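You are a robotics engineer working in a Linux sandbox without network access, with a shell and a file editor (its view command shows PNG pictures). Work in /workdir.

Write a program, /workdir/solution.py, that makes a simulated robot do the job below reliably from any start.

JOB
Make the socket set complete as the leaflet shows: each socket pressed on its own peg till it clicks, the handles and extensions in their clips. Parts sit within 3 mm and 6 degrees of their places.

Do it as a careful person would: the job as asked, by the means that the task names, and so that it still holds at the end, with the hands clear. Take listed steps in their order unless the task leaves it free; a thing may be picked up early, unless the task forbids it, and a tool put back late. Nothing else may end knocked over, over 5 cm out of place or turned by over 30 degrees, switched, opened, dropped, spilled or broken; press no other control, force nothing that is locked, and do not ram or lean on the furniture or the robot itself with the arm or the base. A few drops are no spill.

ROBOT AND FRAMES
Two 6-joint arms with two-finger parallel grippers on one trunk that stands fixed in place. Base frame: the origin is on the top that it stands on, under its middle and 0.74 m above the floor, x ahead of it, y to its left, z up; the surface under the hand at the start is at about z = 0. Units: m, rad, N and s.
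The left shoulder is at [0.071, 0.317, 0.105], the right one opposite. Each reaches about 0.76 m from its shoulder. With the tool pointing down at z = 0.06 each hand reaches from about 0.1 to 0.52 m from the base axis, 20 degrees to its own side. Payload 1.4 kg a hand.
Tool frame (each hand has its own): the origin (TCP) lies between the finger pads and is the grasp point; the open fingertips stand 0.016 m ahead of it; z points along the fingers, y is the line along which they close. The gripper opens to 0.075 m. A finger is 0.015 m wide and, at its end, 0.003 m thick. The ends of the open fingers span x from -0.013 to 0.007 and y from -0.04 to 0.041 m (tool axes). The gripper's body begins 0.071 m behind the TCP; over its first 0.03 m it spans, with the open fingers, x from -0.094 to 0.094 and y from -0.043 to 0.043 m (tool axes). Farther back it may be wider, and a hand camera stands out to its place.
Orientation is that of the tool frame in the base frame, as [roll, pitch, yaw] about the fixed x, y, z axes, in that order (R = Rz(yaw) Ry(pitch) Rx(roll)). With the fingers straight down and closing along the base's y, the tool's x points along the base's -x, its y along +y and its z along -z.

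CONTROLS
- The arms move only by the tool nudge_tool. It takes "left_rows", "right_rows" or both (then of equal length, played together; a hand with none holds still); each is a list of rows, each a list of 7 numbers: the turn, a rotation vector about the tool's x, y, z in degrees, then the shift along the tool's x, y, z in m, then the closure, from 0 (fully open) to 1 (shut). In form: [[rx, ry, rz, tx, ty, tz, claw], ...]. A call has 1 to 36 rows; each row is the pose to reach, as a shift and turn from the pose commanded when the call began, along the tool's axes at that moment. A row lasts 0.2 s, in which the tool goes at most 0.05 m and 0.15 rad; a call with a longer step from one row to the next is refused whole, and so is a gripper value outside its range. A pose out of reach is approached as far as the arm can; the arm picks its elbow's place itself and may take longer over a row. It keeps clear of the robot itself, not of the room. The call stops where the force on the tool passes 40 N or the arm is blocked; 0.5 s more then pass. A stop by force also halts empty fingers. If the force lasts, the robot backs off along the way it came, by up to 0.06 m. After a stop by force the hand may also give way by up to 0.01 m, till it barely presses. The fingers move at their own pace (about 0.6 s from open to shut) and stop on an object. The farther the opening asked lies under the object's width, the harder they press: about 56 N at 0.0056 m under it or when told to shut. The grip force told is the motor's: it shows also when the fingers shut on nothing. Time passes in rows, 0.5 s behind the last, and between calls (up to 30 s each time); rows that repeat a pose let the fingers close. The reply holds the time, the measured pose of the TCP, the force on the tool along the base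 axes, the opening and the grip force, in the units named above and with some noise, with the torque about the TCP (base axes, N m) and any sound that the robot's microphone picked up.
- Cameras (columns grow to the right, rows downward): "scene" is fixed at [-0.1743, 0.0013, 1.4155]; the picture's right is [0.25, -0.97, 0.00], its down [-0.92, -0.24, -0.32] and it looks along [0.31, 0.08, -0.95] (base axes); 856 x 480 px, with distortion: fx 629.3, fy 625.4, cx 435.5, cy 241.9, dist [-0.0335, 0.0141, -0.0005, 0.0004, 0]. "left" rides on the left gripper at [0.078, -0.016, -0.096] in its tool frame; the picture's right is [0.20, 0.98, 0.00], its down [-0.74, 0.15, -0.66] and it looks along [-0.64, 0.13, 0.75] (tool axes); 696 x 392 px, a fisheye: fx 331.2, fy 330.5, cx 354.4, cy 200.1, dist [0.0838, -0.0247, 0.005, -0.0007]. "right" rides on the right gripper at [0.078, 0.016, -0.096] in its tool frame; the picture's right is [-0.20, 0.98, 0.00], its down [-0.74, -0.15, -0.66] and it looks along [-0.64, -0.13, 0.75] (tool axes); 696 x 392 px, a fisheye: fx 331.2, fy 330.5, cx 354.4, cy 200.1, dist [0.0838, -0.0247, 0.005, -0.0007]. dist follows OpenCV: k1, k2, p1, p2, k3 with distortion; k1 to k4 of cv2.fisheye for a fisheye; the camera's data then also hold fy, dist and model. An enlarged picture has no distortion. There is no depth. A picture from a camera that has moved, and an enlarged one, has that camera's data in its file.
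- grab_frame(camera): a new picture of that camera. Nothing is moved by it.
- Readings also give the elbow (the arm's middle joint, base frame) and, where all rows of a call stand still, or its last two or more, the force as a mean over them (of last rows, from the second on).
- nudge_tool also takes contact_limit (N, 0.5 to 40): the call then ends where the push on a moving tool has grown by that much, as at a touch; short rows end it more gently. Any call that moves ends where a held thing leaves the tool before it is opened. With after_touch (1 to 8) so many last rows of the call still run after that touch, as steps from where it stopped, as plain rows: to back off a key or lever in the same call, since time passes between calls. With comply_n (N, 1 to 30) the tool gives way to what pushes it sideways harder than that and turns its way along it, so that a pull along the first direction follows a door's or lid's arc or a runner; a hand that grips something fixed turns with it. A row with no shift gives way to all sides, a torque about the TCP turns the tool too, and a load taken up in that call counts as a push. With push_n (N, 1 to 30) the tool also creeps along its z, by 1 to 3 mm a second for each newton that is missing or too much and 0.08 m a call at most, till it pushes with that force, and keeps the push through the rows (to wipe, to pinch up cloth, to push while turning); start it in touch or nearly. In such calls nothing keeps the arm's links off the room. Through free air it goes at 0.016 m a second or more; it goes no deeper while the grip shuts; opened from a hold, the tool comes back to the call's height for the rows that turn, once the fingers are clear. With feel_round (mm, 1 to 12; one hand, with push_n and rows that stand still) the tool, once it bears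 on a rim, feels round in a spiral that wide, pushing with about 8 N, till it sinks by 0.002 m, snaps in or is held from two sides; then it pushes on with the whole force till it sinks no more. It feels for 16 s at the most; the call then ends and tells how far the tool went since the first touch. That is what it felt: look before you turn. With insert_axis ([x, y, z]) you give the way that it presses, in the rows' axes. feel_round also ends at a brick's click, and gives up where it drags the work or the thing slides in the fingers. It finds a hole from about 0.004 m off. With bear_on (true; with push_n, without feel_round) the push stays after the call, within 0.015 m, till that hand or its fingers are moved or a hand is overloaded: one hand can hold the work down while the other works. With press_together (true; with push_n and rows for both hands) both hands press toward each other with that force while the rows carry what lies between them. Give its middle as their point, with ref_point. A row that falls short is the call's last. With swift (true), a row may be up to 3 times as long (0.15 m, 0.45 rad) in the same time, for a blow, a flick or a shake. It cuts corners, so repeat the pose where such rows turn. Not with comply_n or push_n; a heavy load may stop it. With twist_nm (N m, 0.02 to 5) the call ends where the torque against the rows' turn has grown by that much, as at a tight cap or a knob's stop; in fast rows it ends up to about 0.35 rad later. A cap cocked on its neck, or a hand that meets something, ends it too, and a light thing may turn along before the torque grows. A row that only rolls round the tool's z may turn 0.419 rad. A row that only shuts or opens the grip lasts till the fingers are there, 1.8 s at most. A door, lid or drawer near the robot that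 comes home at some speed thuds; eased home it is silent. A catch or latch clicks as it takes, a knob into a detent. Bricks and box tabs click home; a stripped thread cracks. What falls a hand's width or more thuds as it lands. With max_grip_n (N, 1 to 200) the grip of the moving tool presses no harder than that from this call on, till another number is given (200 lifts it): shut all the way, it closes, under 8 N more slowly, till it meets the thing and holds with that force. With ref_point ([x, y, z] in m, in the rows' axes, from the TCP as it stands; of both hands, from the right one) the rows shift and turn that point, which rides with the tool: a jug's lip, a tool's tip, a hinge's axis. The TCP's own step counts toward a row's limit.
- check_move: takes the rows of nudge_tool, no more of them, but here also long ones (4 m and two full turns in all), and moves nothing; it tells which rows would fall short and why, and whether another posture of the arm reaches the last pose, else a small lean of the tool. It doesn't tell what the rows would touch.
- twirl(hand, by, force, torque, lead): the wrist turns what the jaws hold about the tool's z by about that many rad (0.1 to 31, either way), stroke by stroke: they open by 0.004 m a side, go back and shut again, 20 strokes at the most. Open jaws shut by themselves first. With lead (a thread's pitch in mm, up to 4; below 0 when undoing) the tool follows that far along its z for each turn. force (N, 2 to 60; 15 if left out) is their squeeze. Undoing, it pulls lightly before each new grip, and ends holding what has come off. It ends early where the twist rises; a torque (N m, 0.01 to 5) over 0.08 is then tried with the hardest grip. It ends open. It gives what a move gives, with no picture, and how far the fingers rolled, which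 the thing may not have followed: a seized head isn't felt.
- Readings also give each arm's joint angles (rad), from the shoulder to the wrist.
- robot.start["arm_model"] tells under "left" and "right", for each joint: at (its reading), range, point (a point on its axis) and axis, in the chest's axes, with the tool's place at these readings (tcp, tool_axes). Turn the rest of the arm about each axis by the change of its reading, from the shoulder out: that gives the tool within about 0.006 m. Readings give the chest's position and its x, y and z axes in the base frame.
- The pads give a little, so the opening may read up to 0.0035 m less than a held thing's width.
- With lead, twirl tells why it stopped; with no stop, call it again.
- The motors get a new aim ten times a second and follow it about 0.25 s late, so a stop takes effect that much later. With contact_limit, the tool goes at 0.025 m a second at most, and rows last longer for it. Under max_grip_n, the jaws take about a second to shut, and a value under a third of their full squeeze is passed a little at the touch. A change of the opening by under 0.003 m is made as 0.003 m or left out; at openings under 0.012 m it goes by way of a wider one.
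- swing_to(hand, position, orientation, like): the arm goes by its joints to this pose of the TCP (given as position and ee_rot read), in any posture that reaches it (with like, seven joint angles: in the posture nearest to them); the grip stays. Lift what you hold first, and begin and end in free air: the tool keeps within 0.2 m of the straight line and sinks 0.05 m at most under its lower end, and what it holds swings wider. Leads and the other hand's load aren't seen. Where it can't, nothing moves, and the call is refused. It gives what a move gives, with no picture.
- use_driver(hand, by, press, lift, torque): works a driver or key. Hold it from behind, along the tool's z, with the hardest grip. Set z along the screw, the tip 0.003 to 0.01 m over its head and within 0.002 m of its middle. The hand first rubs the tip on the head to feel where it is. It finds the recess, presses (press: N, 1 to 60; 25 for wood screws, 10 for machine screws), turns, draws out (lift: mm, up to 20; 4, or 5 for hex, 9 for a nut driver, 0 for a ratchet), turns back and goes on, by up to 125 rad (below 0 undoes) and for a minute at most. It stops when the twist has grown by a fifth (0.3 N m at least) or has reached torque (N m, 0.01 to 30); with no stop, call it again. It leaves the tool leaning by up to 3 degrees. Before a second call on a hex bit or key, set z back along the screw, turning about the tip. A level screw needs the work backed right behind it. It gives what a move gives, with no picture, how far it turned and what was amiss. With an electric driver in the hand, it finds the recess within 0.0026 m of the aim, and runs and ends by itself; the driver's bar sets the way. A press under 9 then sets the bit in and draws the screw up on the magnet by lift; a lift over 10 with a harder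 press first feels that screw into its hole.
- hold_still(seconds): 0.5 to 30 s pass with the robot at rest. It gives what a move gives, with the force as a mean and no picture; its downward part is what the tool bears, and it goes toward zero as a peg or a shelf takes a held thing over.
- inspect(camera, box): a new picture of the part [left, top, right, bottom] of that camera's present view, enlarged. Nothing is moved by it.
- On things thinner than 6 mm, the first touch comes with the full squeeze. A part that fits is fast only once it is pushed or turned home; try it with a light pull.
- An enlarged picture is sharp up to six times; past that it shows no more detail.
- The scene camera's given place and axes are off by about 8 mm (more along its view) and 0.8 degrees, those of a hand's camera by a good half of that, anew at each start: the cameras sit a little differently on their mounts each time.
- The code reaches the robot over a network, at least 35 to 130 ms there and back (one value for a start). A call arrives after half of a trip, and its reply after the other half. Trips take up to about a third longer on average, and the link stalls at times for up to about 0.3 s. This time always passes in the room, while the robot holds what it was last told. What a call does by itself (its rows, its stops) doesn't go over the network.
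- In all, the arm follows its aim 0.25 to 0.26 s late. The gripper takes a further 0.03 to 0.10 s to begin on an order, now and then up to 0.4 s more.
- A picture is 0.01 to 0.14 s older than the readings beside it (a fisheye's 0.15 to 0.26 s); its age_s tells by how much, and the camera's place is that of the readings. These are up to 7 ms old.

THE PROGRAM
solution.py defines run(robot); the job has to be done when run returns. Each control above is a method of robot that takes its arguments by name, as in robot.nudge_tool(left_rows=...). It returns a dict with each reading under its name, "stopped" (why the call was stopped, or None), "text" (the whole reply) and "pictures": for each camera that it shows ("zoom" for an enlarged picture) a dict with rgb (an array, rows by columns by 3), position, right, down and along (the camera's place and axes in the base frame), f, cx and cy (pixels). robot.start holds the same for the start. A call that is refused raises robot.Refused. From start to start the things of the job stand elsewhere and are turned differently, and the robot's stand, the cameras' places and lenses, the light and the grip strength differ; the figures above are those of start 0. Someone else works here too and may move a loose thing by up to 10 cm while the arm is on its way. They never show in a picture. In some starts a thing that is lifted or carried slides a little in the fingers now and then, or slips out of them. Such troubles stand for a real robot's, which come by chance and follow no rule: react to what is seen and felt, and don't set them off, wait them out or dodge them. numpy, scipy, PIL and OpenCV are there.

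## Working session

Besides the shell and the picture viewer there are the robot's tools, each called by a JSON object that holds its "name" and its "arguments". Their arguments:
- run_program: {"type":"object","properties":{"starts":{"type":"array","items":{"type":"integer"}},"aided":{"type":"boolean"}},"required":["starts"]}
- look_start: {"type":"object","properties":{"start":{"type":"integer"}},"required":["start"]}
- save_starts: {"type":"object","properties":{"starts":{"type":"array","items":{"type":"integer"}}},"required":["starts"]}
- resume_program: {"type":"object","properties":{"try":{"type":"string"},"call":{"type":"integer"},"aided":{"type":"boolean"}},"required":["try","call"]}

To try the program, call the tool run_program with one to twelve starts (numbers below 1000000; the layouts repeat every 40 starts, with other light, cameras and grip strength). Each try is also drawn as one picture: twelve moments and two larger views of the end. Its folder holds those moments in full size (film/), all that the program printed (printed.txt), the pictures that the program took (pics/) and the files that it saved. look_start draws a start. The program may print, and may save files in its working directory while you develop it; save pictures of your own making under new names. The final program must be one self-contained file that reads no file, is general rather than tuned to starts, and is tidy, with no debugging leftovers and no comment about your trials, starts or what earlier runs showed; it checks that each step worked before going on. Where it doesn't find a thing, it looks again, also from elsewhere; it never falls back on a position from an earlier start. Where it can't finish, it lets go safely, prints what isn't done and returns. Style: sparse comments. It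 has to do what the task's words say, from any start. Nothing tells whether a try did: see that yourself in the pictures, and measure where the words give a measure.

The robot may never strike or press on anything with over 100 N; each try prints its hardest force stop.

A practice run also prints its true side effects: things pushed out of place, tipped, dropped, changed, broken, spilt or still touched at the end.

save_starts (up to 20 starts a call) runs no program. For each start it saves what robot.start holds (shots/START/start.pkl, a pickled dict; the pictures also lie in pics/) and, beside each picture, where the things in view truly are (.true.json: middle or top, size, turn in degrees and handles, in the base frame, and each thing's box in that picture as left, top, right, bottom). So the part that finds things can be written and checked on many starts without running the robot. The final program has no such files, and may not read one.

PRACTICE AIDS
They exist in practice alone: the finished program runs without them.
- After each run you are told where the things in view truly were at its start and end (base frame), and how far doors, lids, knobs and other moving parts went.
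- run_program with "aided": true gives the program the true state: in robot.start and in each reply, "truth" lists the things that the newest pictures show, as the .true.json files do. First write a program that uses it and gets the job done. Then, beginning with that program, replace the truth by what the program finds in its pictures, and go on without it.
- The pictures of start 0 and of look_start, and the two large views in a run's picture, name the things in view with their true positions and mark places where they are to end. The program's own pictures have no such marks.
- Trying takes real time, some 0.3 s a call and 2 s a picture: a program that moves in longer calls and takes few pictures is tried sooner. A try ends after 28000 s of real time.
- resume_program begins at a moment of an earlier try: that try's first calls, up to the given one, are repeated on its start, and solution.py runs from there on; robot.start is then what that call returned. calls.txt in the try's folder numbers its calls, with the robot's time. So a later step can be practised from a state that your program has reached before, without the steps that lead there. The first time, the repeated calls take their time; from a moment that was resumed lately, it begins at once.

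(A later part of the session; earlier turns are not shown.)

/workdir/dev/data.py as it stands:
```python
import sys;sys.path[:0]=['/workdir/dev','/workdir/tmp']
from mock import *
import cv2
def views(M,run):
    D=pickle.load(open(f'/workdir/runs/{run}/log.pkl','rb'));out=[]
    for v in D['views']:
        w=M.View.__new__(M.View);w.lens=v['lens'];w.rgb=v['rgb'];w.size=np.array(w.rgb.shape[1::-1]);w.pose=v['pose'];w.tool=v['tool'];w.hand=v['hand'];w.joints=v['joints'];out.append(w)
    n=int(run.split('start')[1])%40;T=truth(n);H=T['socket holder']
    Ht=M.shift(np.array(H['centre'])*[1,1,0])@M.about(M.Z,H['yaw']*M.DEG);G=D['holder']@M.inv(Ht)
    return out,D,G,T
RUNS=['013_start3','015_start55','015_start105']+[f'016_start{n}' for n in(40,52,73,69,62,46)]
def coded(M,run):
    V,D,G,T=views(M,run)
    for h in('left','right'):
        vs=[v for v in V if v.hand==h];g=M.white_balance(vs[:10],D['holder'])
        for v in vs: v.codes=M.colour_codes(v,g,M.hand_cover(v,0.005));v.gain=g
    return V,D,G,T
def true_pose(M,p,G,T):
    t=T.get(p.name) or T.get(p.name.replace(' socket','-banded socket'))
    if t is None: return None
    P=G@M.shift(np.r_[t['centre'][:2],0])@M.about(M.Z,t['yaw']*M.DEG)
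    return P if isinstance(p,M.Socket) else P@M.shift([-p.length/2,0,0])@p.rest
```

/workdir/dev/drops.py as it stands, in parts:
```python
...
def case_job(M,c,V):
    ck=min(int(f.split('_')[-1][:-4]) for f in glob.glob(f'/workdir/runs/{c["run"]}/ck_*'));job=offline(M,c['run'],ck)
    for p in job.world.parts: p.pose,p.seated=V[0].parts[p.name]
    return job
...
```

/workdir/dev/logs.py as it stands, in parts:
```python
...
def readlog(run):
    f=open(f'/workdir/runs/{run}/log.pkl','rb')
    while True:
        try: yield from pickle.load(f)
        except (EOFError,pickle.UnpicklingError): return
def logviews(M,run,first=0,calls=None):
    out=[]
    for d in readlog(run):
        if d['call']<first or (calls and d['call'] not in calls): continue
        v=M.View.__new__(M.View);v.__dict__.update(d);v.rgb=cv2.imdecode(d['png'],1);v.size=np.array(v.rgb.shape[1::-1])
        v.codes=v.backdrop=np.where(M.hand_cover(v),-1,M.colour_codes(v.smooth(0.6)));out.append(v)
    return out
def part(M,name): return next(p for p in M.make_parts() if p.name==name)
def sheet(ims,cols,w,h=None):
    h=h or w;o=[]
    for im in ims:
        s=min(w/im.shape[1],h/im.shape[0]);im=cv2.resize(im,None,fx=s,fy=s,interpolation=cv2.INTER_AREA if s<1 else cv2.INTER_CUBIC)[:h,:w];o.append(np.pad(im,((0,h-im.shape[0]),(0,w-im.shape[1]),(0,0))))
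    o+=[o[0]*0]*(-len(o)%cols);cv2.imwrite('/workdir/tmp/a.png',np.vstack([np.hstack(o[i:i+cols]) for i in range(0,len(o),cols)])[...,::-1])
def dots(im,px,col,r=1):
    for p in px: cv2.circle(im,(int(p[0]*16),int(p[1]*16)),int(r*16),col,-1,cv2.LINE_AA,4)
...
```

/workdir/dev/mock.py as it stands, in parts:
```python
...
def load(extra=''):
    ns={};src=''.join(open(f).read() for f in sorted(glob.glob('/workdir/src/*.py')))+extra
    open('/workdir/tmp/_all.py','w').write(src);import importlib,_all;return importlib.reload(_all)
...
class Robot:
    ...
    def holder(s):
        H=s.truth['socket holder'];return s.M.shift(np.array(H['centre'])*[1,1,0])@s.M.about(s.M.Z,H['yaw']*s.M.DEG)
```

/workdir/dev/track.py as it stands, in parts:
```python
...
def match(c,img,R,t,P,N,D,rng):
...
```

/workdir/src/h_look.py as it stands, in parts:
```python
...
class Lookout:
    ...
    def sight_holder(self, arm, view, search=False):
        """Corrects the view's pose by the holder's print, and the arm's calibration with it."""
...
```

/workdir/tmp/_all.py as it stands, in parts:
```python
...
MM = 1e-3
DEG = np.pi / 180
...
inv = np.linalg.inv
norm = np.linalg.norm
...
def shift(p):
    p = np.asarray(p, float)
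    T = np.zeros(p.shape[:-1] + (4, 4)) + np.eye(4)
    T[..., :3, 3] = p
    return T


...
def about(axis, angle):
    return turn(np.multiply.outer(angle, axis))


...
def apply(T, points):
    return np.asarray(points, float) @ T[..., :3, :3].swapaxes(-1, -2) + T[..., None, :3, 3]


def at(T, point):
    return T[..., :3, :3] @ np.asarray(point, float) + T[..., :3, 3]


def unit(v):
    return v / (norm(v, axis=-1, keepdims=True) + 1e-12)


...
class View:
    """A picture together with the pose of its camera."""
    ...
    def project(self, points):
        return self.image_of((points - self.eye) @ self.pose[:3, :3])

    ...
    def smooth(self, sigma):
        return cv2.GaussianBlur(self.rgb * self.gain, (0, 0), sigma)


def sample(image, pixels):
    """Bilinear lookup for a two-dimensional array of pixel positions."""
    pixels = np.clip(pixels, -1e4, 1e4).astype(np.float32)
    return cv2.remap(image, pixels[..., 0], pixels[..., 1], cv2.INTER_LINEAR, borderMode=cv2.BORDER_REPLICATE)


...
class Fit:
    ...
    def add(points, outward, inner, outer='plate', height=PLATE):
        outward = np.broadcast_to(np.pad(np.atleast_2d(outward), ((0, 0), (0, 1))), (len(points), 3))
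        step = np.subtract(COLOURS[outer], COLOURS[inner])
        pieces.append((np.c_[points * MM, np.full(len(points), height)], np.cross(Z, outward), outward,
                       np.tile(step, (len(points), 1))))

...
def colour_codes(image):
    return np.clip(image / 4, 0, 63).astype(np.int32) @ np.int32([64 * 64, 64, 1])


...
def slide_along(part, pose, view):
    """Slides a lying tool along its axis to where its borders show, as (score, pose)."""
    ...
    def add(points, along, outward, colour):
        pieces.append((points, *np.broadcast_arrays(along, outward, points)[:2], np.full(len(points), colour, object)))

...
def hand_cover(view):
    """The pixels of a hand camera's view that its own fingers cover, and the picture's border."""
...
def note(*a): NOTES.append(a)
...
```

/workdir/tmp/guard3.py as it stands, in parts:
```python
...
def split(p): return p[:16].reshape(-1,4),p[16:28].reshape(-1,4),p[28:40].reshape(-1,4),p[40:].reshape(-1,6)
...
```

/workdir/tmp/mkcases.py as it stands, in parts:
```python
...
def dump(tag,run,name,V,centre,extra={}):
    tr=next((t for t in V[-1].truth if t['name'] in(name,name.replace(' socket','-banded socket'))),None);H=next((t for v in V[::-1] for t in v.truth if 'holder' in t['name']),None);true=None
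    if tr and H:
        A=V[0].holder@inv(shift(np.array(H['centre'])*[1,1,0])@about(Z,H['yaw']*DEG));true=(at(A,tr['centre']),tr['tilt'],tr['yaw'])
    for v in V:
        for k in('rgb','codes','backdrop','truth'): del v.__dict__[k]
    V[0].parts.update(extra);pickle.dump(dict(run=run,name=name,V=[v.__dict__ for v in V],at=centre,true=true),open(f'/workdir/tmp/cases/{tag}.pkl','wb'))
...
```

```bash
cd /workdir; ./ev.sh 043 1100; grep -h "ROLL\|RSS" runs/043*/notes.txt | awk '{print $2,$3,$4,$5}' | sed 's/\.0//g' | sort | tr '\n' ';'
```

```text
== 043_start44
130 stopped in row 8 (left hand): the held thing left the tool; the comman; 130 T slip left hand; 168 id ratchet handle 7.76; 175 stopped in row 17 (left hand): the held thing left the tool; the comma; 175 T slip left hand; 267 id ratchet handle 7.31; 328 retry2 short extension right 5.86 home; 336 retry3 short extension right 5.86 home; 346 retry4 short extension right 5.86 home; 349 retry5 short extension right 5.86 home; 356 retry6 short extension right 5.86 home; 416 T spinner handle gone; 445 id spinner handle 8.08; 467 retry2 spinner handle left 1.42 home; 475 retry3 spinner handle left 1.42 home; 483 retry4 spinner handle left 1.42 home; 495 stopped in row 5 (left hand): the held thing left the tool; the comman; 495 T slip left hand; 567 retry2 long extension left 6.4 home; 573 retry3 long extension left 6.4 home; 581 retry4 long extension left 6.4 home; 687 retry2 short extension left 5.41 home; 694 retry3 short extension left 5.41 home; 702 retry4 short extension left 5.41 home; 708 check 0.45 -7.5; 746 T missed short extension; 777 stopped in row 2 (left hand): the force on the tool passed its limit a; 777 T left arm stopped: stopped in row 2 (left hand): force on tool passed; 788 T missed short extension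; 828 T missed short extension; 966 id short extension 5.44; 989 retry2 short extension left 3.73 home; 995 retry3 short extension left 3.73 home; 1005 retry4 short extension left 3.73 home; 1011 check 0.08 -5.5; 1047 T missed short extension; 1080 id short extension 1.14; 1080 LEG blue socket right 11.13 rest; 1094 LEG blue socket right 10.97 rest; 1129 retry2 ratchet handle left 8.74 home; 1134 retry3 ratchet handle left 8.74 home; 1140 check 0.09 0.0; 1272 id ratchet handle 7.39; 1292 check 0.02 -0.5; 1431 id ratchet handle 7.81; 1455 retry2 ratchet handle left 4.92 home; 1458 retry3 ratchet handle left 4.92 home; 1464 check 0.04 -1.25
== 043_start46
142 check 0.44 0.25; 192 retry2 short extension right 5.3 home; 198 retry3 short extension right 5.3 home; 208 retry4 short extension right 5.3 home; 219 T missed short extension; 246 check 0.42 0.75; 292 retry2 spinner handle right 9.85 home; 298 retry3 spinner handle right 9.85 home; 306 retry4 spinner handle right 9.85 home; 396 retry2 long extension right 6.31 home; 403 retry3 long extension right 6.31 home; 411 retry4 long extension right 6.31 home; 479 check 0.44 0.75; 552 id short extension 8.8; 572 retry2 short extension right 5.3 home; 580 retry3 short extension right 5.3 home; 588 retry4 short extension right 5.3 home; 599 T missed short extension; 661 retry2 spinner handle right 9.83 home; 668 retry3 spinner handle right 9.83 home; 679 retry4 spinner handle right 9.83 home; 683 retry5 spinner handle right 9.83 home; 760 retry2 long extension left 7.17 home; 768 retry3 long extension left 7.17 home; 776 retry4 long extension left 7.17 home; 816 check 0.27 0.25; 907 id ratchet handle 8.08
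== 043_start50
140 check 0.42 0.25; 173 retry2 short extension right 2.7 home; 179 retry3 short extension right 2.7 home; 188 retry4 short extension right 2.7 home; 194 check 0.29 0.75; 250 id short extension 9.18; 269 retry2 short extension right 4.85 home; 278 retry3 short extension right 4.85 home; 286 retry4 short extension right 4.85 home; 291 retry5 short extension right 4.85 home; 302 T missed short extension; 326 check 0.4 -0.5; 368 retry2 spinner handle left 2.52 home; 378 retry3 spinner handle left 2.52 home; 391 retry4 spinner handle left 2.52 home; 395 retry5 spinner handle left 2.52 home; 403 retry6 spinner handle left 2.52 home; 407 retry7 spinner handle left 2.52 home; 415 retry8 spinner handle left 2.52 home; 424 retry9 spinner handle left 2.52 home; 430 check 0.62 -4.25; 508 id spinner handle 7.87; 530 retry2 spinner handle right 9.08 home; 537 retry3 spinner handle right 9.08 home; 548 retry4 spinner handle right 9.08 home; 554 check 0.3 3.25; 624 id spinner handle 8.24; 647 retry2 spinner handle right 9.22 home; 655 retry3 spinner handle right 9.22 home; 664 retry4 spinner handle right 9.22 home; 699 check 0.42 0.25; 750 retry2 long extension right 5.36 home; 759 retry3 long extension right 5.36 home; 767 retry4 long extension right 5.36 home; 773 check 0.18 3.25; 851 id long extension 9.07; 879 retry2 long extension right 7.94 home; 888 retry3 long extension right 7.94 home; 896 retry4 long extension right 7.94 home
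== 043_start52
134 check 0.4 0.0; 168 retry2 short extension right 5.16 home; 174 retry3 short extension right 5.16 home; 182 retry4 short extension right 5.16 home; 186 retry5 short extension right 5.16 home; 192 retry6 short extension right 5.16 home; 203 stopped in row 5 (right hand): the held thing left the tool; the comma; 203 T slip right hand; 278 retry2 spinner handle left 6.89 home; 285 retry3 spinner handle left 6.89 home; 293 retry4 spinner handle left 6.89 home; 362 right hand out of reach, approached as far as the arm can: row 21 (row; 362 T right arm stopped: short of its aim; 397 retry2 long extension left 5.98 home; 405 retry3 long extension left 5.98 home; 413 retry4 long extension left 5.98 home; 534 stopped in row 5 (right hand): the held thing left the tool; the comma; 534 T slip right hand; 599 id short extension 9.48; 618 retry2 short extension right 4.25 home; 625 retry3 short extension right 4.25 home; 634 retry4 short extension right 4.25 home; 645 T missed short extension; 708 retry2 spinner handle right 9.84 home; 715 retry3 spinner handle right 9.84 home; 723 retry4 spinner handle right 9.84 home; 729 check 0.16 4.0; 807 id spinner handle 8.37; 826 retry2 spinner handle right 9.91 home; 832 retry3 spinner handle right 9.91 home; 840 retry4 spinner handle right 9.91 home; 846 check 0.34 2.75; 919 id spinner handle 8.05; 936 retry2 spinner handle right 9.87 home; 944 retry3 spinner handle right 9.87 home; 952 retry4 spinner handle right 9.87 home
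== 043_start55
150 check 0.54 -2.75; 235 id ratchet handle 8.62; 242 stopped in row 5 (right hand): the held thing left the tool; the comma; 242 T slip right hand; 279 id ratchet handle 8.52; 329 retry2 short extension right 4.53 home; 340 retry3 short extension right 4.53 home; 350 retry4 short extension right 4.53 home; 361 T missed short extension; 437 retry2 spinner handle right 3.31 home; 443 retry3 spinner handle right 3.31 home; 451 retry4 spinner handle right 3.31 home; 454 retry5 spinner handle right 3.31 home; 458 retry6 spinner handle right 3.31 home; 548 retry2 long extension left 6.03 home; 554 retry3 long extension left 6.03 home; 565 retry4 long extension left 6.03 home; 568 retry5 long extension left 6.03 home; 571 retry6 long extension left 6.03 home; 627 left hand out of reach, approached as far as the arm can: row 1 (row 1; 654 retry2 ratchet handle left 4.98 home; 662 retry3 ratchet handle left 4.98 home; 668 check 0.52 -2.25; 758 id ratchet handle 8.55; 855 id short extension 9.14; 878 retry2 short extension right 2.13 home; 884 retry3 short extension right 2.13 home; 892 retry4 short extension right 2.13 home; 898 check 0.33 -7.75; 954 id short extension 9.2; 976 retry2 short extension right 4.53 home; 983 retry3 short extension right 4.53 home; 991 retry4 short extension right 4.53 home; 997 check 0.54 -6.25; 1052 id short extension 9.1; 1058 stopped in row 6 (right hand): the held thing left the tool; the comma; 1058 T slip right hand; 1082 id short extension 8.73; 1100 retry2 short extension right 4.26 home; 1107 retry3 short extension right 4.26 home; 1115 retry4 short extension right 4.26 home; 1121 check 0.45 -6.0; 1177 id short extension 9.17; 1208 retry2 short extension right 3.91 home; 1214 retry3 short extension right 3.91 home; 1224 retry4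 short extension right 3.91 home
== 043_start58
134 check 0.44 0.5; 170 retry2 short extension right 5.37 home; 176 retry3 short extension right 5.37 home; 189 retry4 short extension right 5.37 home; 228 check 0.4 0.5; 278 retry2 spinner handle left 6.68 home; 285 retry3 spinner handle left 6.68 home; 295 retry4 spinner handle left 6.68 home; 331 retry2 ratchet handle left 8.82 home; 337 check 0.1 -4.25; 421 id ratchet handle 7.53; 442 check 0.4 1.5; 495 retry2 long extension left 2.07 home; 503 retry3 long extension left 2.07 home; 514 retry4 long extension left 2.07 home; 517 retry5 long extension left 2.07 home; 520 retry6 long extension left 2.07 home; 527 check 0.13 -2.25; 596 id long extension 8.78; 614 retry2 long extension left 6.57 home; 620 retry3 long extension left 6.57 home; 629 retry4 long extension left 6.57 home; 670 check 0.44 0.25; 708 check 0.41 0.75; 745 retry2 short extension left 5.24 home; 751 retry3 short extension left 5.24 home; 762 retry4 short extension left 5.24 home; 773 T missed short extension; 834 retry2 spinner handle left 8.04 home; 840 retry3 spinner handle left 8.04 home; 850 retry4 spinner handle left 8.04 home
ROLL 0 0 0;ROLL 0 0 0;ROLL 0 1 1;ROLL 0 1 1;ROLL 0 127 127;ROLL 0 15 15;ROLL 0 15 15;ROLL 0 2 2;ROLL 0 7 7;ROLL 1 1 1;ROLL 1 1 1;ROLL 1 2 2;ROLL 1 4 4;ROLL 1 5 5;ROLL 1 98 98;ROLL 2 0 0;ROLL 2 1 1;ROLL 2 1 1;ROLL 2 1 1;ROLL 2 4 4;ROLL 2 5 5;ROLL 2 95 95;ROLL 3 0 0;ROLL 3 0 0;ROLL 3 1 1;ROLL 3 1 1;ROLL 3 127 127;ROLL 3 2 2;ROLL 3 3 3;ROLL 3 3 3;ROLL 3 5 5;ROLL 3 7 7;ROLL 3 94 94;RSS 530.48  ;RSS 530.52  ;RSS 531.27  ;RSS 533.28  ;RSS 535.28  ;RSS 537.44  ;
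```

```bash
cd /workdir; cat > tmp/tr5.py <<'EOF'
import glob,re,numpy as np
num=lambda s:[float(x) for x in re.findall(r'-?\d+\.?\d*',s)]
for d in sorted(glob.glob('/workdir/runs/043*')):
    L=[re.sub(' +',' ',l.strip()) for l in open(d+'/notes.txt')];o=[]
    for i,l in enumerate(L):
        if ' TRIAL ' in l and (int(l.split()[0])<(700 if '44' in d[-2:] else 9999)):
            B=[x for x in L[i+1:i+6] if re.match(r'\d+ (T0|T1|VS)',x)]
            if len(B)<3 or 'true' not in B[2]: continue
            a,b=num(B[0][B[0].index('['):]),num(B[1][B[1].index('['):]);v=num(B[2][B[2].index('['):])
            o.append((l.split()[2][:2],num(l)[-1],a,b,v))
    print(d[-2:],'; '.join(f"{n} {off:.0f}: u{a[0]:.0f}>{b[0]:.0f} z{a[2]:.1f}>{b[2]:.1f} p{a[3]:.1f}>{b[3]:.1f} T{v[3]:.0f},{v[5]:.0f}" for n,off,a,b,v in o[:15]))
EOF
python tmp/tr5.py; grep -h -B1 "missed short" runs/043*/notes.txt | grep width | cut -c1-90 | head -8
```

```text
44 sh 3: u0>-2 z-0.5>-1.5 p-0.0>-0.2 T0,0; sh 5: u3>3 z4.3>3.0 p-0.1>-0.2 T3,6; sh -2: u-1>0 z5.4>-1.3 p0.5>1.0 T0,0; sp 5: u9>10 z1.9>1.7 p0.8>1.1 T6,4; sp -6: u-2>-0 z6.2>6.3 p0.3>0.6 T-5,4; sp 2: u5>7 z0.8>-0.1 p0.5>0.5 T2,0; lo -6: u-6>-6 z4.0>3.8 p-0.1>0.1 T-6,4; lo 3: u2>1 z0.5>-1.9 p-0.3>-0.3 T2,0; lo -2: u-4>-4 z3.3>2.6 p-0.4>-0.3 T-5,4; sh 6: u6>7 z2.0>1.0 p0.0>0.2 T4,6; sh 2: u3>3 z-0.7>-4.0 p-0.2>-0.3 T-1,0; sh -5: u-4>-1 z4.4>0.3 p0.6>1.3 T-5,6
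46 sh -5: u-6>-6 z6.4>6.0 p-0.2>-0.2 T-6,8; sh 3: u2>0 z3.9>-1.8 p-0.3>-0.8 T0,0; sh -2: u-1>-1 z-1.1>-1.8 p0.4>0.3 T-1,0; sp -3: u-1>-1 z1.0>-0.1 p0.4>0.5 T-1,0; sp -4: u-1>-1 z0.9>0.3 p0.4>0.6 T-1,0; sp 2: u3>3 z2.6>1.5 p-0.1>-0.1 T3,2; lo -2: u-6>-8 z6.1>1.4 p-1.4>-1.4 T-8,4; lo 2: u0>-1 z1.8>-1.5 p-0.8>-0.8 T-2,0; lo 5: u4>2 z4.7>2.0 p-0.9>-1.1 T2,2; sh -5: u-3>-3 z4.5>1.0 p0.2>0.1 T-4,4; sh 5: u4>3 z1.1>-0.7 p-0.4>-0.8 T1,2; sh 2: u3>3 z3.7>-0.4 p0.4>0.1 T1,2; sp 6: u8>9 z2.2>1.6 p0.6>0.8 T9,2; sp 2: u1>2 z1.4>-0.4 p-0.1>-0.1 T1,0; sp -3: u-1>-1 z1.0>-0.1 p0.6>0.7 T-1,0
50 sh -3: u-2>-0 z4.9>0.9 p0.3>0.6 T-2,4; sh -5: u-6>-6 z12.4>12.3 p0.1>0.4 T-6,14; sh 2: u2>2 z1.1>0.3 p0.2>0.5 T1,2; sh -2: u-0>0 z0.5>-1.2 p-0.1>-0.2 T-2,0; sh -4: u-5>-6 z3.5>2.1 p-0.5>-0.8 T-6,4; sh 2: u2>1 z1.3>-0.9 p-0.2>-0.3 T1,2; sp 5: u6>5 z4.8>-0.2 p0.6>0.4 T4,2; sp 2: u2>2 z1.1>-0.9 p0.2>0.2 T1,2; sp -6: u-5>-5 z7.6>4.5 p0.4>0.6 T-6,4; sp -6: u-4>-4 z6.2>5.8 p-0.2>-0.3 T-5,4; sp 5: u12>11 z2.5>2.0 p1.6>1.5 T11,4; sp 3: u4>4 z2.1>1.2 p0.3>0.2 T3,2; sp -2: u1>0 z-0.6>-0.9 p0.4>0.5 T0,0; sp 3: u7>7 z1.8>1.0 p1.2>1.3 T7,2; sp 6: u9>9 z2.1>1.1 p0.7>0.7 T8,2
52 sh 5: u3>2 z4.0>3.0 p-0.2>-0.4 T3,6; sh -3: u-6>-6 z6.4>5.7 p-0.8>-1.1 T-6,8; sh -6: u-7>-7 z6.5>6.1 p-0.3>-0.5 T-7,8; sp -5: u-1>-1 z-0.8>-1.8 p0.5>0.7 T-1,0; sp -2: u-1>-1 z-0.4>-1.9 p0.1>-0.0 T-1,0; sp 2: u2>2 z-0.5>-1.9 p-0.2>-0.2 T2,0; lo -5: u-9>-9 z2.5>2.4 p-1.2>-1.3 T-9,4; lo -3: u-5>-5 z1.9>1.8 p-0.7>-0.7 T-5,4; lo 3: u1>1 z1.1>-0.8 p-0.1>-0.3 T1,0; sh 2: u1>-0 z-0.4>-1.4 p-0.4>-0.5 T-1,0; sh 4: u4>2 z4.3>2.7 p-0.1>-0.6 T2,4; sh -4: u-7>-8 z6.4>5.7 p-0.8>-1.1 T-8,8; sp 3: u2>2 z2.6>0.5 p0.0>0.1 T4,2; sp -5: u-3>-2 z1.0>-0.6 p0.1>0.3 T-0,0; sp 5: u5>5 z2.0>0.5 p0.1>0.1 T7,2
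55 sh -3: u-3>-3 z3.3>1.7 p-0.4>-0.4 T-4,4; sh 4: u2>3 z-0.6>-1.0 p-0.2>-0.1 T2,2; sh -4: u-3>-3 z2.2>0.1 p-0.0>0.2 T-3,4; sp -5: u-5>-3 z5.0>3.1 p0.9>0.9 T-8,6; sp 4: u7>6 z2.6>-1.4 p0.8>0.8 T2,2; sp 2: u4>4 z-1.4>-3.3 p0.8>1.0 T0,0; lo -2: u-4>-4 z4.8>3.9 p0.2>0.3 T-6,4; lo 6: u5>5 z3.7>-0.6 p0.3>0.4 T2,0; lo 3: u3>3 z-0.3>-1.7 p0.1>0.1 T1,0; sh -6: u-7>-6 z7.3>7.3 p-0.2>0.0 T-5,10; sh 4: u-1>-3 z-1.1>-1.8 p-0.2>-0.8 T0,0; sh -2: u-5>-6 z4.6>1.7 p-0.1>-0.1 T-4,4; sh -5: u-4>-3 z4.7>3.2 p0.4>0.5 T-7,6; sh 3: u2>4 z-0.5>-1.1 p-0.0>0.2 T-1,2; sh -2: u-2>-1 z2.7>0.5 p0.0>0.2 T-5,4
58 sh -5: u-8>-8 z5.8>4.9 p-0.7>-0.6 T-6,8; sh 2: u1>-4 z2.9>-2.3 p0.1>-1.1 T-1,2; sh 4: u3>4 z6.5>5.6 p0.0>0.2 T6,10; sp 2: u3>3 z-1.0>-1.8 p0.1>-0.1 T2,0; sp -3: u0>1 z3.9>1.5 p0.4>0.1 T-2,4; sp -6: u-6>-6 z3.9>3.8 p-0.3>-0.6 T-8,6; lo -6: u-7>-5 z4.6>0.7 p0.0>0.0 T-20,4; lo -3: u-5>-5 z2.1>1.0 p0.2>0.5 T-18,4; lo 5: u5>5 z1.6>0.6 p0.3>0.1 T-9,4; lo 3: u3>2 z0.9>0.8 p-0.1>-0.3 T2,2; lo -6: u-10>-10 z1.9>0.5 p-1.2>-1.5 T-11,4; lo -2: u-1>-0 z0.7>-0.8 p-0.0>-0.3 T-2,4; sh -3: u-3>-2 z5.4>2.1 p-0.0>0.5 T-3,4; sh 2: u1>1 z1.4>0.3 p-0.1>-0.4 T-1,2; sh -4: u-3>-2 z4.0>1.1 p0.3>0.6 T-4,4
```

```bash
cd /workdir; cat > tmp/v1.py <<'EOF'
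import sys;sys.path[:0]=['/workdir/dev']
from logs import *
M=load('\ndef note(*a): pass');from _all import *
ims=[]
for run in('043_start46','043_start58'):
    seen=set()
    for d in readlog(run):
        if d['held'] and d['held'] not in seen:
            seen.add(d['held']);v=logviews(M,run,calls=[d['call']])[0];im=v.rgb.copy();p=part(M,d['held'])
            dots(im,v.project(apply(v.tool@v.hold,np.outer([0,p.length],Z))),(0,255,0),2);ims.append(im)
sheet(ims,2,696,392)
EOF
python tmp/v1.py
```

```text
(no output)
```

View /workdir/tmp/a.png

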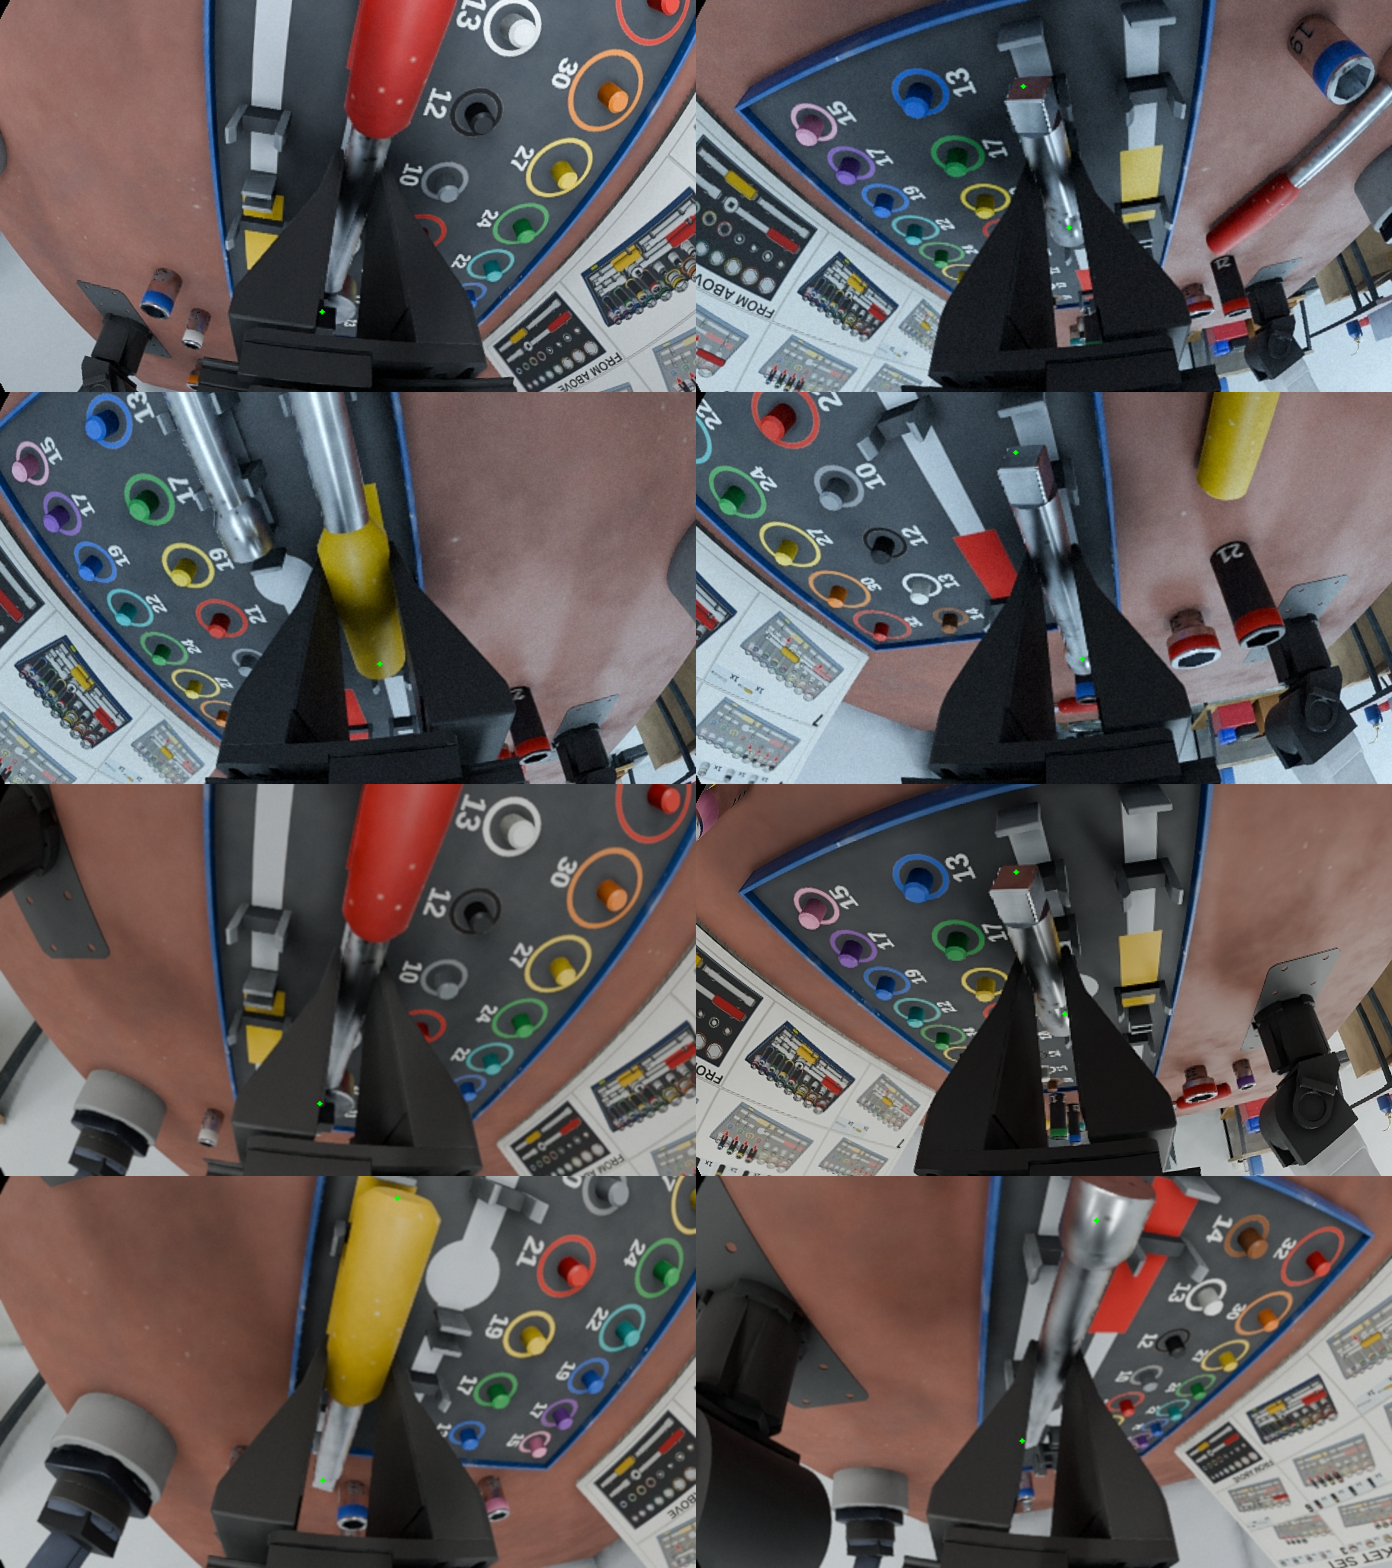

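```bash
cd /workdir; cat > tmp/held.py <<'EOF'
import sys,re,os;sys.path[:0]=['/workdir/dev']
from logs import *
M=load('\ndef note(*a): pass');from _all import *
num=lambda s:[float(x) for x in re.findall(r'-?\d+\.?\d*',s)]
C=[]
for d in sorted(glob.glob('/workdir/runs/04[0-9]*')):
    if not os.path.exists(d+'/log.pkl'): continue
    run=d.split('/')[-1];L=[re.sub(' +',' ',l.strip()) for l in open(d+'/notes.txt')];VS={}
    for a,l in zip(L,L[1:]):
        if ' VS ' in l and 'true' in l and ' holder ' in a: v=num(l[l.index('['):]);VS[int(l.split()[0])]=np.subtract(v[3:6],v[:3])
    for e in readlog(run):
        if e['held'] and 'socket' not in e['held'] and e['call'] in VS and not(run=='043_start44' and e['call']>770):
            e['d']=VS[e['call']];e['run']=run;del e['parts'],e['truth'];C.append(e)
pickle.dump(C,open('/workdir/tmp/held.pkl','wb'));print(len(C))
EOF
python tmp/held.py; cat > tmp/held2.py <<'EOF'
import sys,re,os;sys.path[:0]=['/workdir/dev']
from logs import *
M=load('\ndef note(*a): pass');from _all import *
def views():
  for d in pickle.load(open('/workdir/tmp/held.pkl','rb')):
    v=View.__new__(View);v.__dict__.update(d);v.rgb=cv2.imdecode(d['png'],1);v.size=np.array(v.rgb.shape[1::-1]);v.codes=v.backdrop=np.where(hand_cover(v),-1,colour_codes(v.smooth(0.6)));yield v
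if __name__=='__main__':
  R={}
  for v in views():
    p=part(M,v.held);T=v.tool@v.hold;s,P=slide_along(p,T,v);m=(inv(T)@P)[2,3]/MM
    R.setdefault((v.held,round(v.hold[0,2])),[]).append((v.d[0],m,s))
  for k,r in sorted(R.items()):
    r=np.array(r);e=r[:,1]-r[:,0];print(k,len(r),'raw %.1f±%.1f'%(r[:,0].mean(),r[:,0].std()),'meas %.1f±%.1f'%(np.median(e),e.std()),' '.join(f'{a:.0f}/{b:.0f}/{100*c:.0f}' for a,b,c in r if abs(a)>2.2 or abs(b-a-np.median(e))>2))
EOF
python tmp/held2.py
```

```text
176
('long extension', -1) 19 raw -1.2±4.9 meas 0.2±5.2 7/5/51 5/14/22 -0/4/82 0/6/76 -1/-14/0 -1/-14/0 -3/-4/83 -4/-3/83 -14/-14/76 -14/-9/75
('long extension', 1) 17 raw 0.0±1.1 meas -0.7±5.3 -0/-14/0 1/-14/43 0/-4/77 2/-1/77 1/3/69 0/-14/41
('ratchet handle', -1) 49 raw -1.4±1.2 meas 2.0±1.3 -2/3/19 1/-0/72 -3/1/56 -2/-2/71 -6/-0/22 -4/0/54 -3/-1/52 -2/1/79 -3/0/47 -2/1/21 -3/-1/15 -2/-0/66 -3/1/56
('ratchet handle', 1) 6 raw 1.4±1.6 meas -8.4±5.3 4/-11/0 -0/1/0 -0/-12/10 2/-2/6
('short extension', -1) 17 raw -1.3±1.2 meas 0.6±5.9 -0/-8/43 -2/-12/24 -1/7/16 -0/8/41 -3/-3/65 -3/6/37 -2/-2/69 -3/6/45 -2/8/38 -1/-4/40 -1/9/45
('short extension', 1) 23 raw -0.6±1.3 meas 0.0±2.0 -4/-2/70 -3/-2/77 0/-5/69 1/5/72 1/-2/75 2/-4/64
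('spinner handle', -1) 23 raw -0.7±1.6 meas -0.6±4.2 2/-1/52 -2/-14/26 -2/-14/19 -1/3/0 -5/2/2 -5/3/1
('spinner handle', 1) 22 raw 0.8±1.1 meas -0.2±1.5 3/2/53 1/-2/70 2/-1/71 2/-1/75 2/1/71 2/4/69
```

```bash
cd /workdir; awk '$1>=700 && $1<=830' runs/043_start44/notes.txt | grep -v " in \[\|holder 0\|CHECK" | cut -c1-170 | sed 's/\.0\b//g; s/, /,/g; s/  */ /g'; grep -h -B3 "missed short" runs/043_start[45][0256]/notes.txt | grep width | cut -c1-100
```

```text
700 VS est [-2.7,1.2,18.7] true [-4.9,-0,23.5] tilt 16 yaw -89
702 down [-0.5,0.8,-0.3] [0.4,-0.5,3.4] -0.1
702 B0 [0,-0.5,-0.4] -0.1 -0.11 -0.33
703 B1 [0.4,-0.6,-1.9] 0.09 -0.72 -0.23
704 B3 [-0.2,-1,-1.2] -0.14 -0.71 -0.17
708 check 0.45 -7.5
708 VS est [-0,0,0] true [-1.9,-1,3.5] tilt 17 yaw -90
724 seek short extension [37,35.9] [218,71.4,35.2] [0.9,-0.4,-0]
738 seek short extension [37.2,37.4] [215.7,70.9,28.3] [0.5,0.8,-0.2]
738 VS est [-4.5,-32.6,-2.2] true [-1.9,-1,3.5] tilt 17 yaw -90
738 LEG short extension left 9.14 rest
740 spot short extension 0.63 1.09 [-2.8,8.9,-0]
740 VS est [-13.7,-35.8,-2.2] true [-1.9,-1,3.5] tilt 17 yaw -90
745 width left 7.2 [-3.7,7,2.6] [0,105,0]
746 TROUBLE missed the short extension
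762 seek short extension [44.2,41.3] [214.7,63,35.3] [-0.3,-0.9,0.1]
770 seek short extension [43.7,42.7] [214.4,63.9,35.6] [-0.3,-1,0.1]
770 VS est [2.5,-34,5.1] true [-1.9,-1,3.5] tilt 17 yaw -90
770 LEG short extension left 8.03 rest
772 spot short extension 0.73 1.31 [2.6,4.2,0]
772 VS est [-1.8,-31.7,5.1] true [-1.9,-1,3.5] tilt 17 yaw -90
777 TEXT nudge_tool stopped in row 2 (left hand): the force on the tool passed its limit at 40 N (the readings are from after the stop); the commanded pose is now the
777 TROUBLE the left arm stopped: stopped in row 2 (left hand): the force on the tool passed its limit at 40 N (the readings are from after the stop); the commanded pose 
779 LEG short extension left 7.32 rest
782 spot short extension 0.67 1.31 [1.7,6.2,0]
782 VS est [-7.7,-29,5.1] true [-1.9,-1,3.5] tilt 17 yaw -90
787 width left -16 [3.9,0.9,1.1] [109.6,0,-142.8]
788 TROUBLE missed the short extension
807 seek short extension [58,57.4] [183.9,79.1,38.4] [-0.6,-0.8,-0]
820 seek short extension [56.2,54.6] [187.3,79.2,31] [0.6,0.8,-0.2]
820 VS est [-13.4,-60.8,0.5] true [-0.7,-0.6,0.5] tilt 15 yaw -94
820 LEG short extension left 6.76 rest
822 spot short extension 0.59 0.94 [0.3,6.3,0]
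822 VS est [-18.6,-59.1,0.5] true [-0.7,-0.6,0.5] tilt 15 yaw -94
827 width left -16 [-2.1,-2.8,2.5] [0,118,0]
828 TROUBLE missed the short extension
```

```bash
cd /workdir; cat > tmp/ts.py <<'EOF'
import glob,re,sys
num=lambda s:[float(x) for x in re.findall(r'-?\d+\.?\d*',s)]
for d in sorted(sum([glob.glob('/workdir/runs/%s*'%p) for p in sys.argv[2:]],[])):
    L=[re.sub(' +',' ',l.strip()) for l in open(d+'/notes.txt')];o=[];cur=None
    for i,l in enumerate(L):
        t=l.split(' ',1)[1]
        if t.startswith('LEG'): cur=[t.split()[1][:2]] if 'home' in t and re.search(sys.argv[1],t) and 'socket' not in t else None
        elif cur and t.startswith('down'): cur.append('%.1f'%num(t)[2])
        elif cur and t.startswith('check'):
            v=num(L[i+1][L[i+1].index('['):]);c=num(t);o.append(' '.join(cur)+f' c{c[0]*100:.0f},{c[1]:.1f}'+(f' T{v[3]:.0f},{v[5]:.0f}' if len(v)>5 else ''));cur=None
    print(d[-11:-8],d[-2:],'; '.join(o))
EOF
python tmp/ts.py . 042;python tmp/ts.py ratchet 043
```

```text
042 43 
042 50 sh -0.1 c63,-0.2 T1,0; ra 0.8 c41,0.0 T-0,6; sp 2.1 c11,4.0 T5,2; sp 3.0 3.0 3.3 6.3 1.6 c51,1.0 T2,0; lo -1.1 c55,0.8 T-0,0
042 58 sh -1.6 c55,0.8 T-1,0; ra 1.0 c38,0.2 T-1,4; sp -0.5 c54,1.2 T-0,0; lo -0.4 c35,2.8 T3,2
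042 61 
042 67 ra 0.9 c51,0.0 T-0,4; sp -1.2 c56,1.0 T1,0; lo -1.3 c38,-0.5 T0,0
042 76 ra -1.0 c49,0.0 T-1,6; sp -1.4 c54,0.5 T1,0; lo 2.4 c56,0.8 T-0,0
043 44 ra -4.2 c47,0.5 T2,-2; ra -0.4 c47,-0.2 T-1,-2; ra -1.7 c51,0.2 T-1,-0; ra 0.7 c46,-0.2 T0,-0; ra -1.7 c48,0.5 T-1,-0; ra 9.0 9.4 0.9 c9,0.0 T3,-2; ra 2.2 c2,-0.5 T-0,-2; ra 4.5 10.3 10.9 c4,-1.2 T2,-2
043 46 ra -0.2 c44,0.2 T-1,6; ra 0.5 c42,0.8 T2,6; ra -0.7 c57,0.2 T-1,6; ra 0.1 c46,0.8 T0,6; ra -0.7 c44,0.8 T1,6; ra -0.9 c55,-0.8 T0,6; ra -0.2 c48,0.0 T1,6; ra 0.0 c27,0.2 T0,4; ra -0.0 c53,0.5 T0,6
043 50 ra -3.2 c42,0.2 T-1,6; ra 1.9 c40,-0.5 T-0,6; ra -0.1 c42,0.2 T-1,4
043 52 ra -0.9 c40,0.0 T0,6; ra -1.1 c57,0.0 T-1,6; ra -0.9 c58,0.8 T0,6; ra -0.8 c53,0.0 T0,6; ra -1.8 c59,1.0 T1,6; ra -1.9 c58,0.5 T0,6
043 55 ra 0.1 c54,-2.8 T1,6; ra 0.6 c55,-0.5 T-0,6; ra -2.2 c55,-0.8 T-1,6; ra 0.6 c58,-0.5 T-1,6; ra -0.4 c47,-0.2 T2,6; ra 6.2 3.2 -2.5 c52,-2.2 T2,6; ra -0.6 c54,-0.5 T-0,6
043 58 ra 0.6 c44,0.5 T0,6; ra 0.7 c40,0.5 T-1,4; ra 2.6 1.5 c10,-4.2 T-7,10; ra 1.2 c40,1.5 T6,8; ra 1.8 c44,0.2 T1,6; ra 0.4 c41,0.8 T-1,6; ra 0.7 c49,0.5 T0,6
```

```bash
cd /workdir; cat > tmp/chk.py <<'EOF'
import sys,re,os;sys.path[:0]=['/workdir/dev']
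from drops import *
M=load('\ndef note(*a): pass');from _all import *
num=lambda s:[float(x) for x in re.findall(r'-?\d+\.?\d*',s)]
C=[]
for d in sorted(glob.glob('/workdir/runs/04[2-9]*')):
    if not os.path.exists(d+'/log.pkl'): continue
    run=d.split('/')[-1];L=[re.sub(' +',' ',l.strip()) for l in open(d+'/notes.txt')];VS={};name=None
    for a,l in zip(L,L[1:]):
        if ' check ' in a and 'true' in l: VS[int(l.split()[0])]=(num(a)[1:],num(l[l.index('['):])[3:])
    job=None
    for e in readlog(run):
        if e['call'] in VS and not(run=='043_start44' and e['call']>770):
            v=View.__new__(View);v.__dict__.update(e);v.rgb=cv2.imdecode(e['png'],1);v.size=np.array(v.rgb.shape[1::-1]);v.codes=v.backdrop=np.where(hand_cover(v),-1,colour_codes(v.smooth(0.6)))
            job=case_job(M,dict(run=run),[v]);w=job.world;job.sight_holder(job.arms[v.hand=='right'],v)
            T=VS[e['call']][1];Ht=next(t for t in e['truth'] if 'holder' in t['name']);Hi=inv(shift(np.array(Ht['centre'])*[1,1,0])@about(Z,Ht['yaw']*DEG))
            nm=min((p for p in w.parts[16:] if any(t['name']==p.name for t in e['truth'])),key=lambda p:norm((at(Hi,next(t for t in e['truth'] if t['name']==p.name)['centre'])-at(p.home,Z*p.length/2))/MM-T[:3])).name
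            e.update(pose=v.pose,tool=v.tool,old=VS[e['call']][0],T=T,run=run,name=nm);del e['truth'];C.append(e)
pickle.dump(C,open('/workdir/tmp/chk.pkl','wb'));print(len(C))
EOF
python tmp/chk.py; cat > tmp/chk2.py <<'EOF'
import sys,re,os;sys.path[:0]=['/workdir/dev']
from drops import *
M=load('\ndef note(*a): pass');from _all import *
def views():
  for d in pickle.load(open('/workdir/tmp/chk.pkl','rb')):
    v=View.__new__(View);v.__dict__.update(d);v.rgb=cv2.imdecode(d['png'],1);v.size=np.array(v.rgb.shape[1::-1]);v.codes=v.backdrop=np.where(hand_cover(v),-1,colour_codes(v.smooth(0.6)));v.part=part(M,v.name);v.home=v.holder@v.part.home;yield v
def strip(v,px=3):
    p=v.part;e=at(inv(v.home),v.eye);side=np.cross(unit(e*[1,1,0]),Z);side*=np.sign(side[0])
    z,y=np.arange(-20,p.length/MM+20,1/px)*MM,np.arange(24,-24,-1/px)*MM
    P=z[None,:,None]*Z+y[:,None,None]*side
    im=sample(np.clip(v.rgb*v.gain,0,255).astype(np.uint8),v.project(apply(v.home,P.reshape(-1,3))).reshape(len(y),len(z),2))
    for k in(20*px,len(z)-20*px): im[:5,k]=im[-5:,k]=(0,255,0)
    im[24*px,:8]=im[24*px,-8:]=(0,255,0)
    cv2.putText(im,f'{v.run[-2:]}/{v.call} T{v.T[0]:.0f},{v.T[2]:.0f} s{v.old[1]:.1f}',(2,12),0,.4,(255,255,0));return im
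if __name__=='__main__':
  V=list(views());ims=[]
  for nm,n in(('short',4),('ratchet',6),('spinner',4),('long',4)):
    W=[v for v in V if nm in v.name];bad=sorted(W,key=lambda v:-abs(v.old[1]-.3))[:n//2];ims+=[strip(v) for v in bad+W[1::4][:n//2]]
  ims[6]=strip(next(v for v in V if 'ratch' in v.name and v.T[0]>5))
  sheet(ims,2,810,144);print([(nm,sum(nm in v.name for v in V)) for nm in('short','ratchet','spinner','long')])
EOF
python tmp/chk2.py
```

```text
120
[('short', 21), ('ratchet', 51), ('spinner', 28), ('long', 20)]
```

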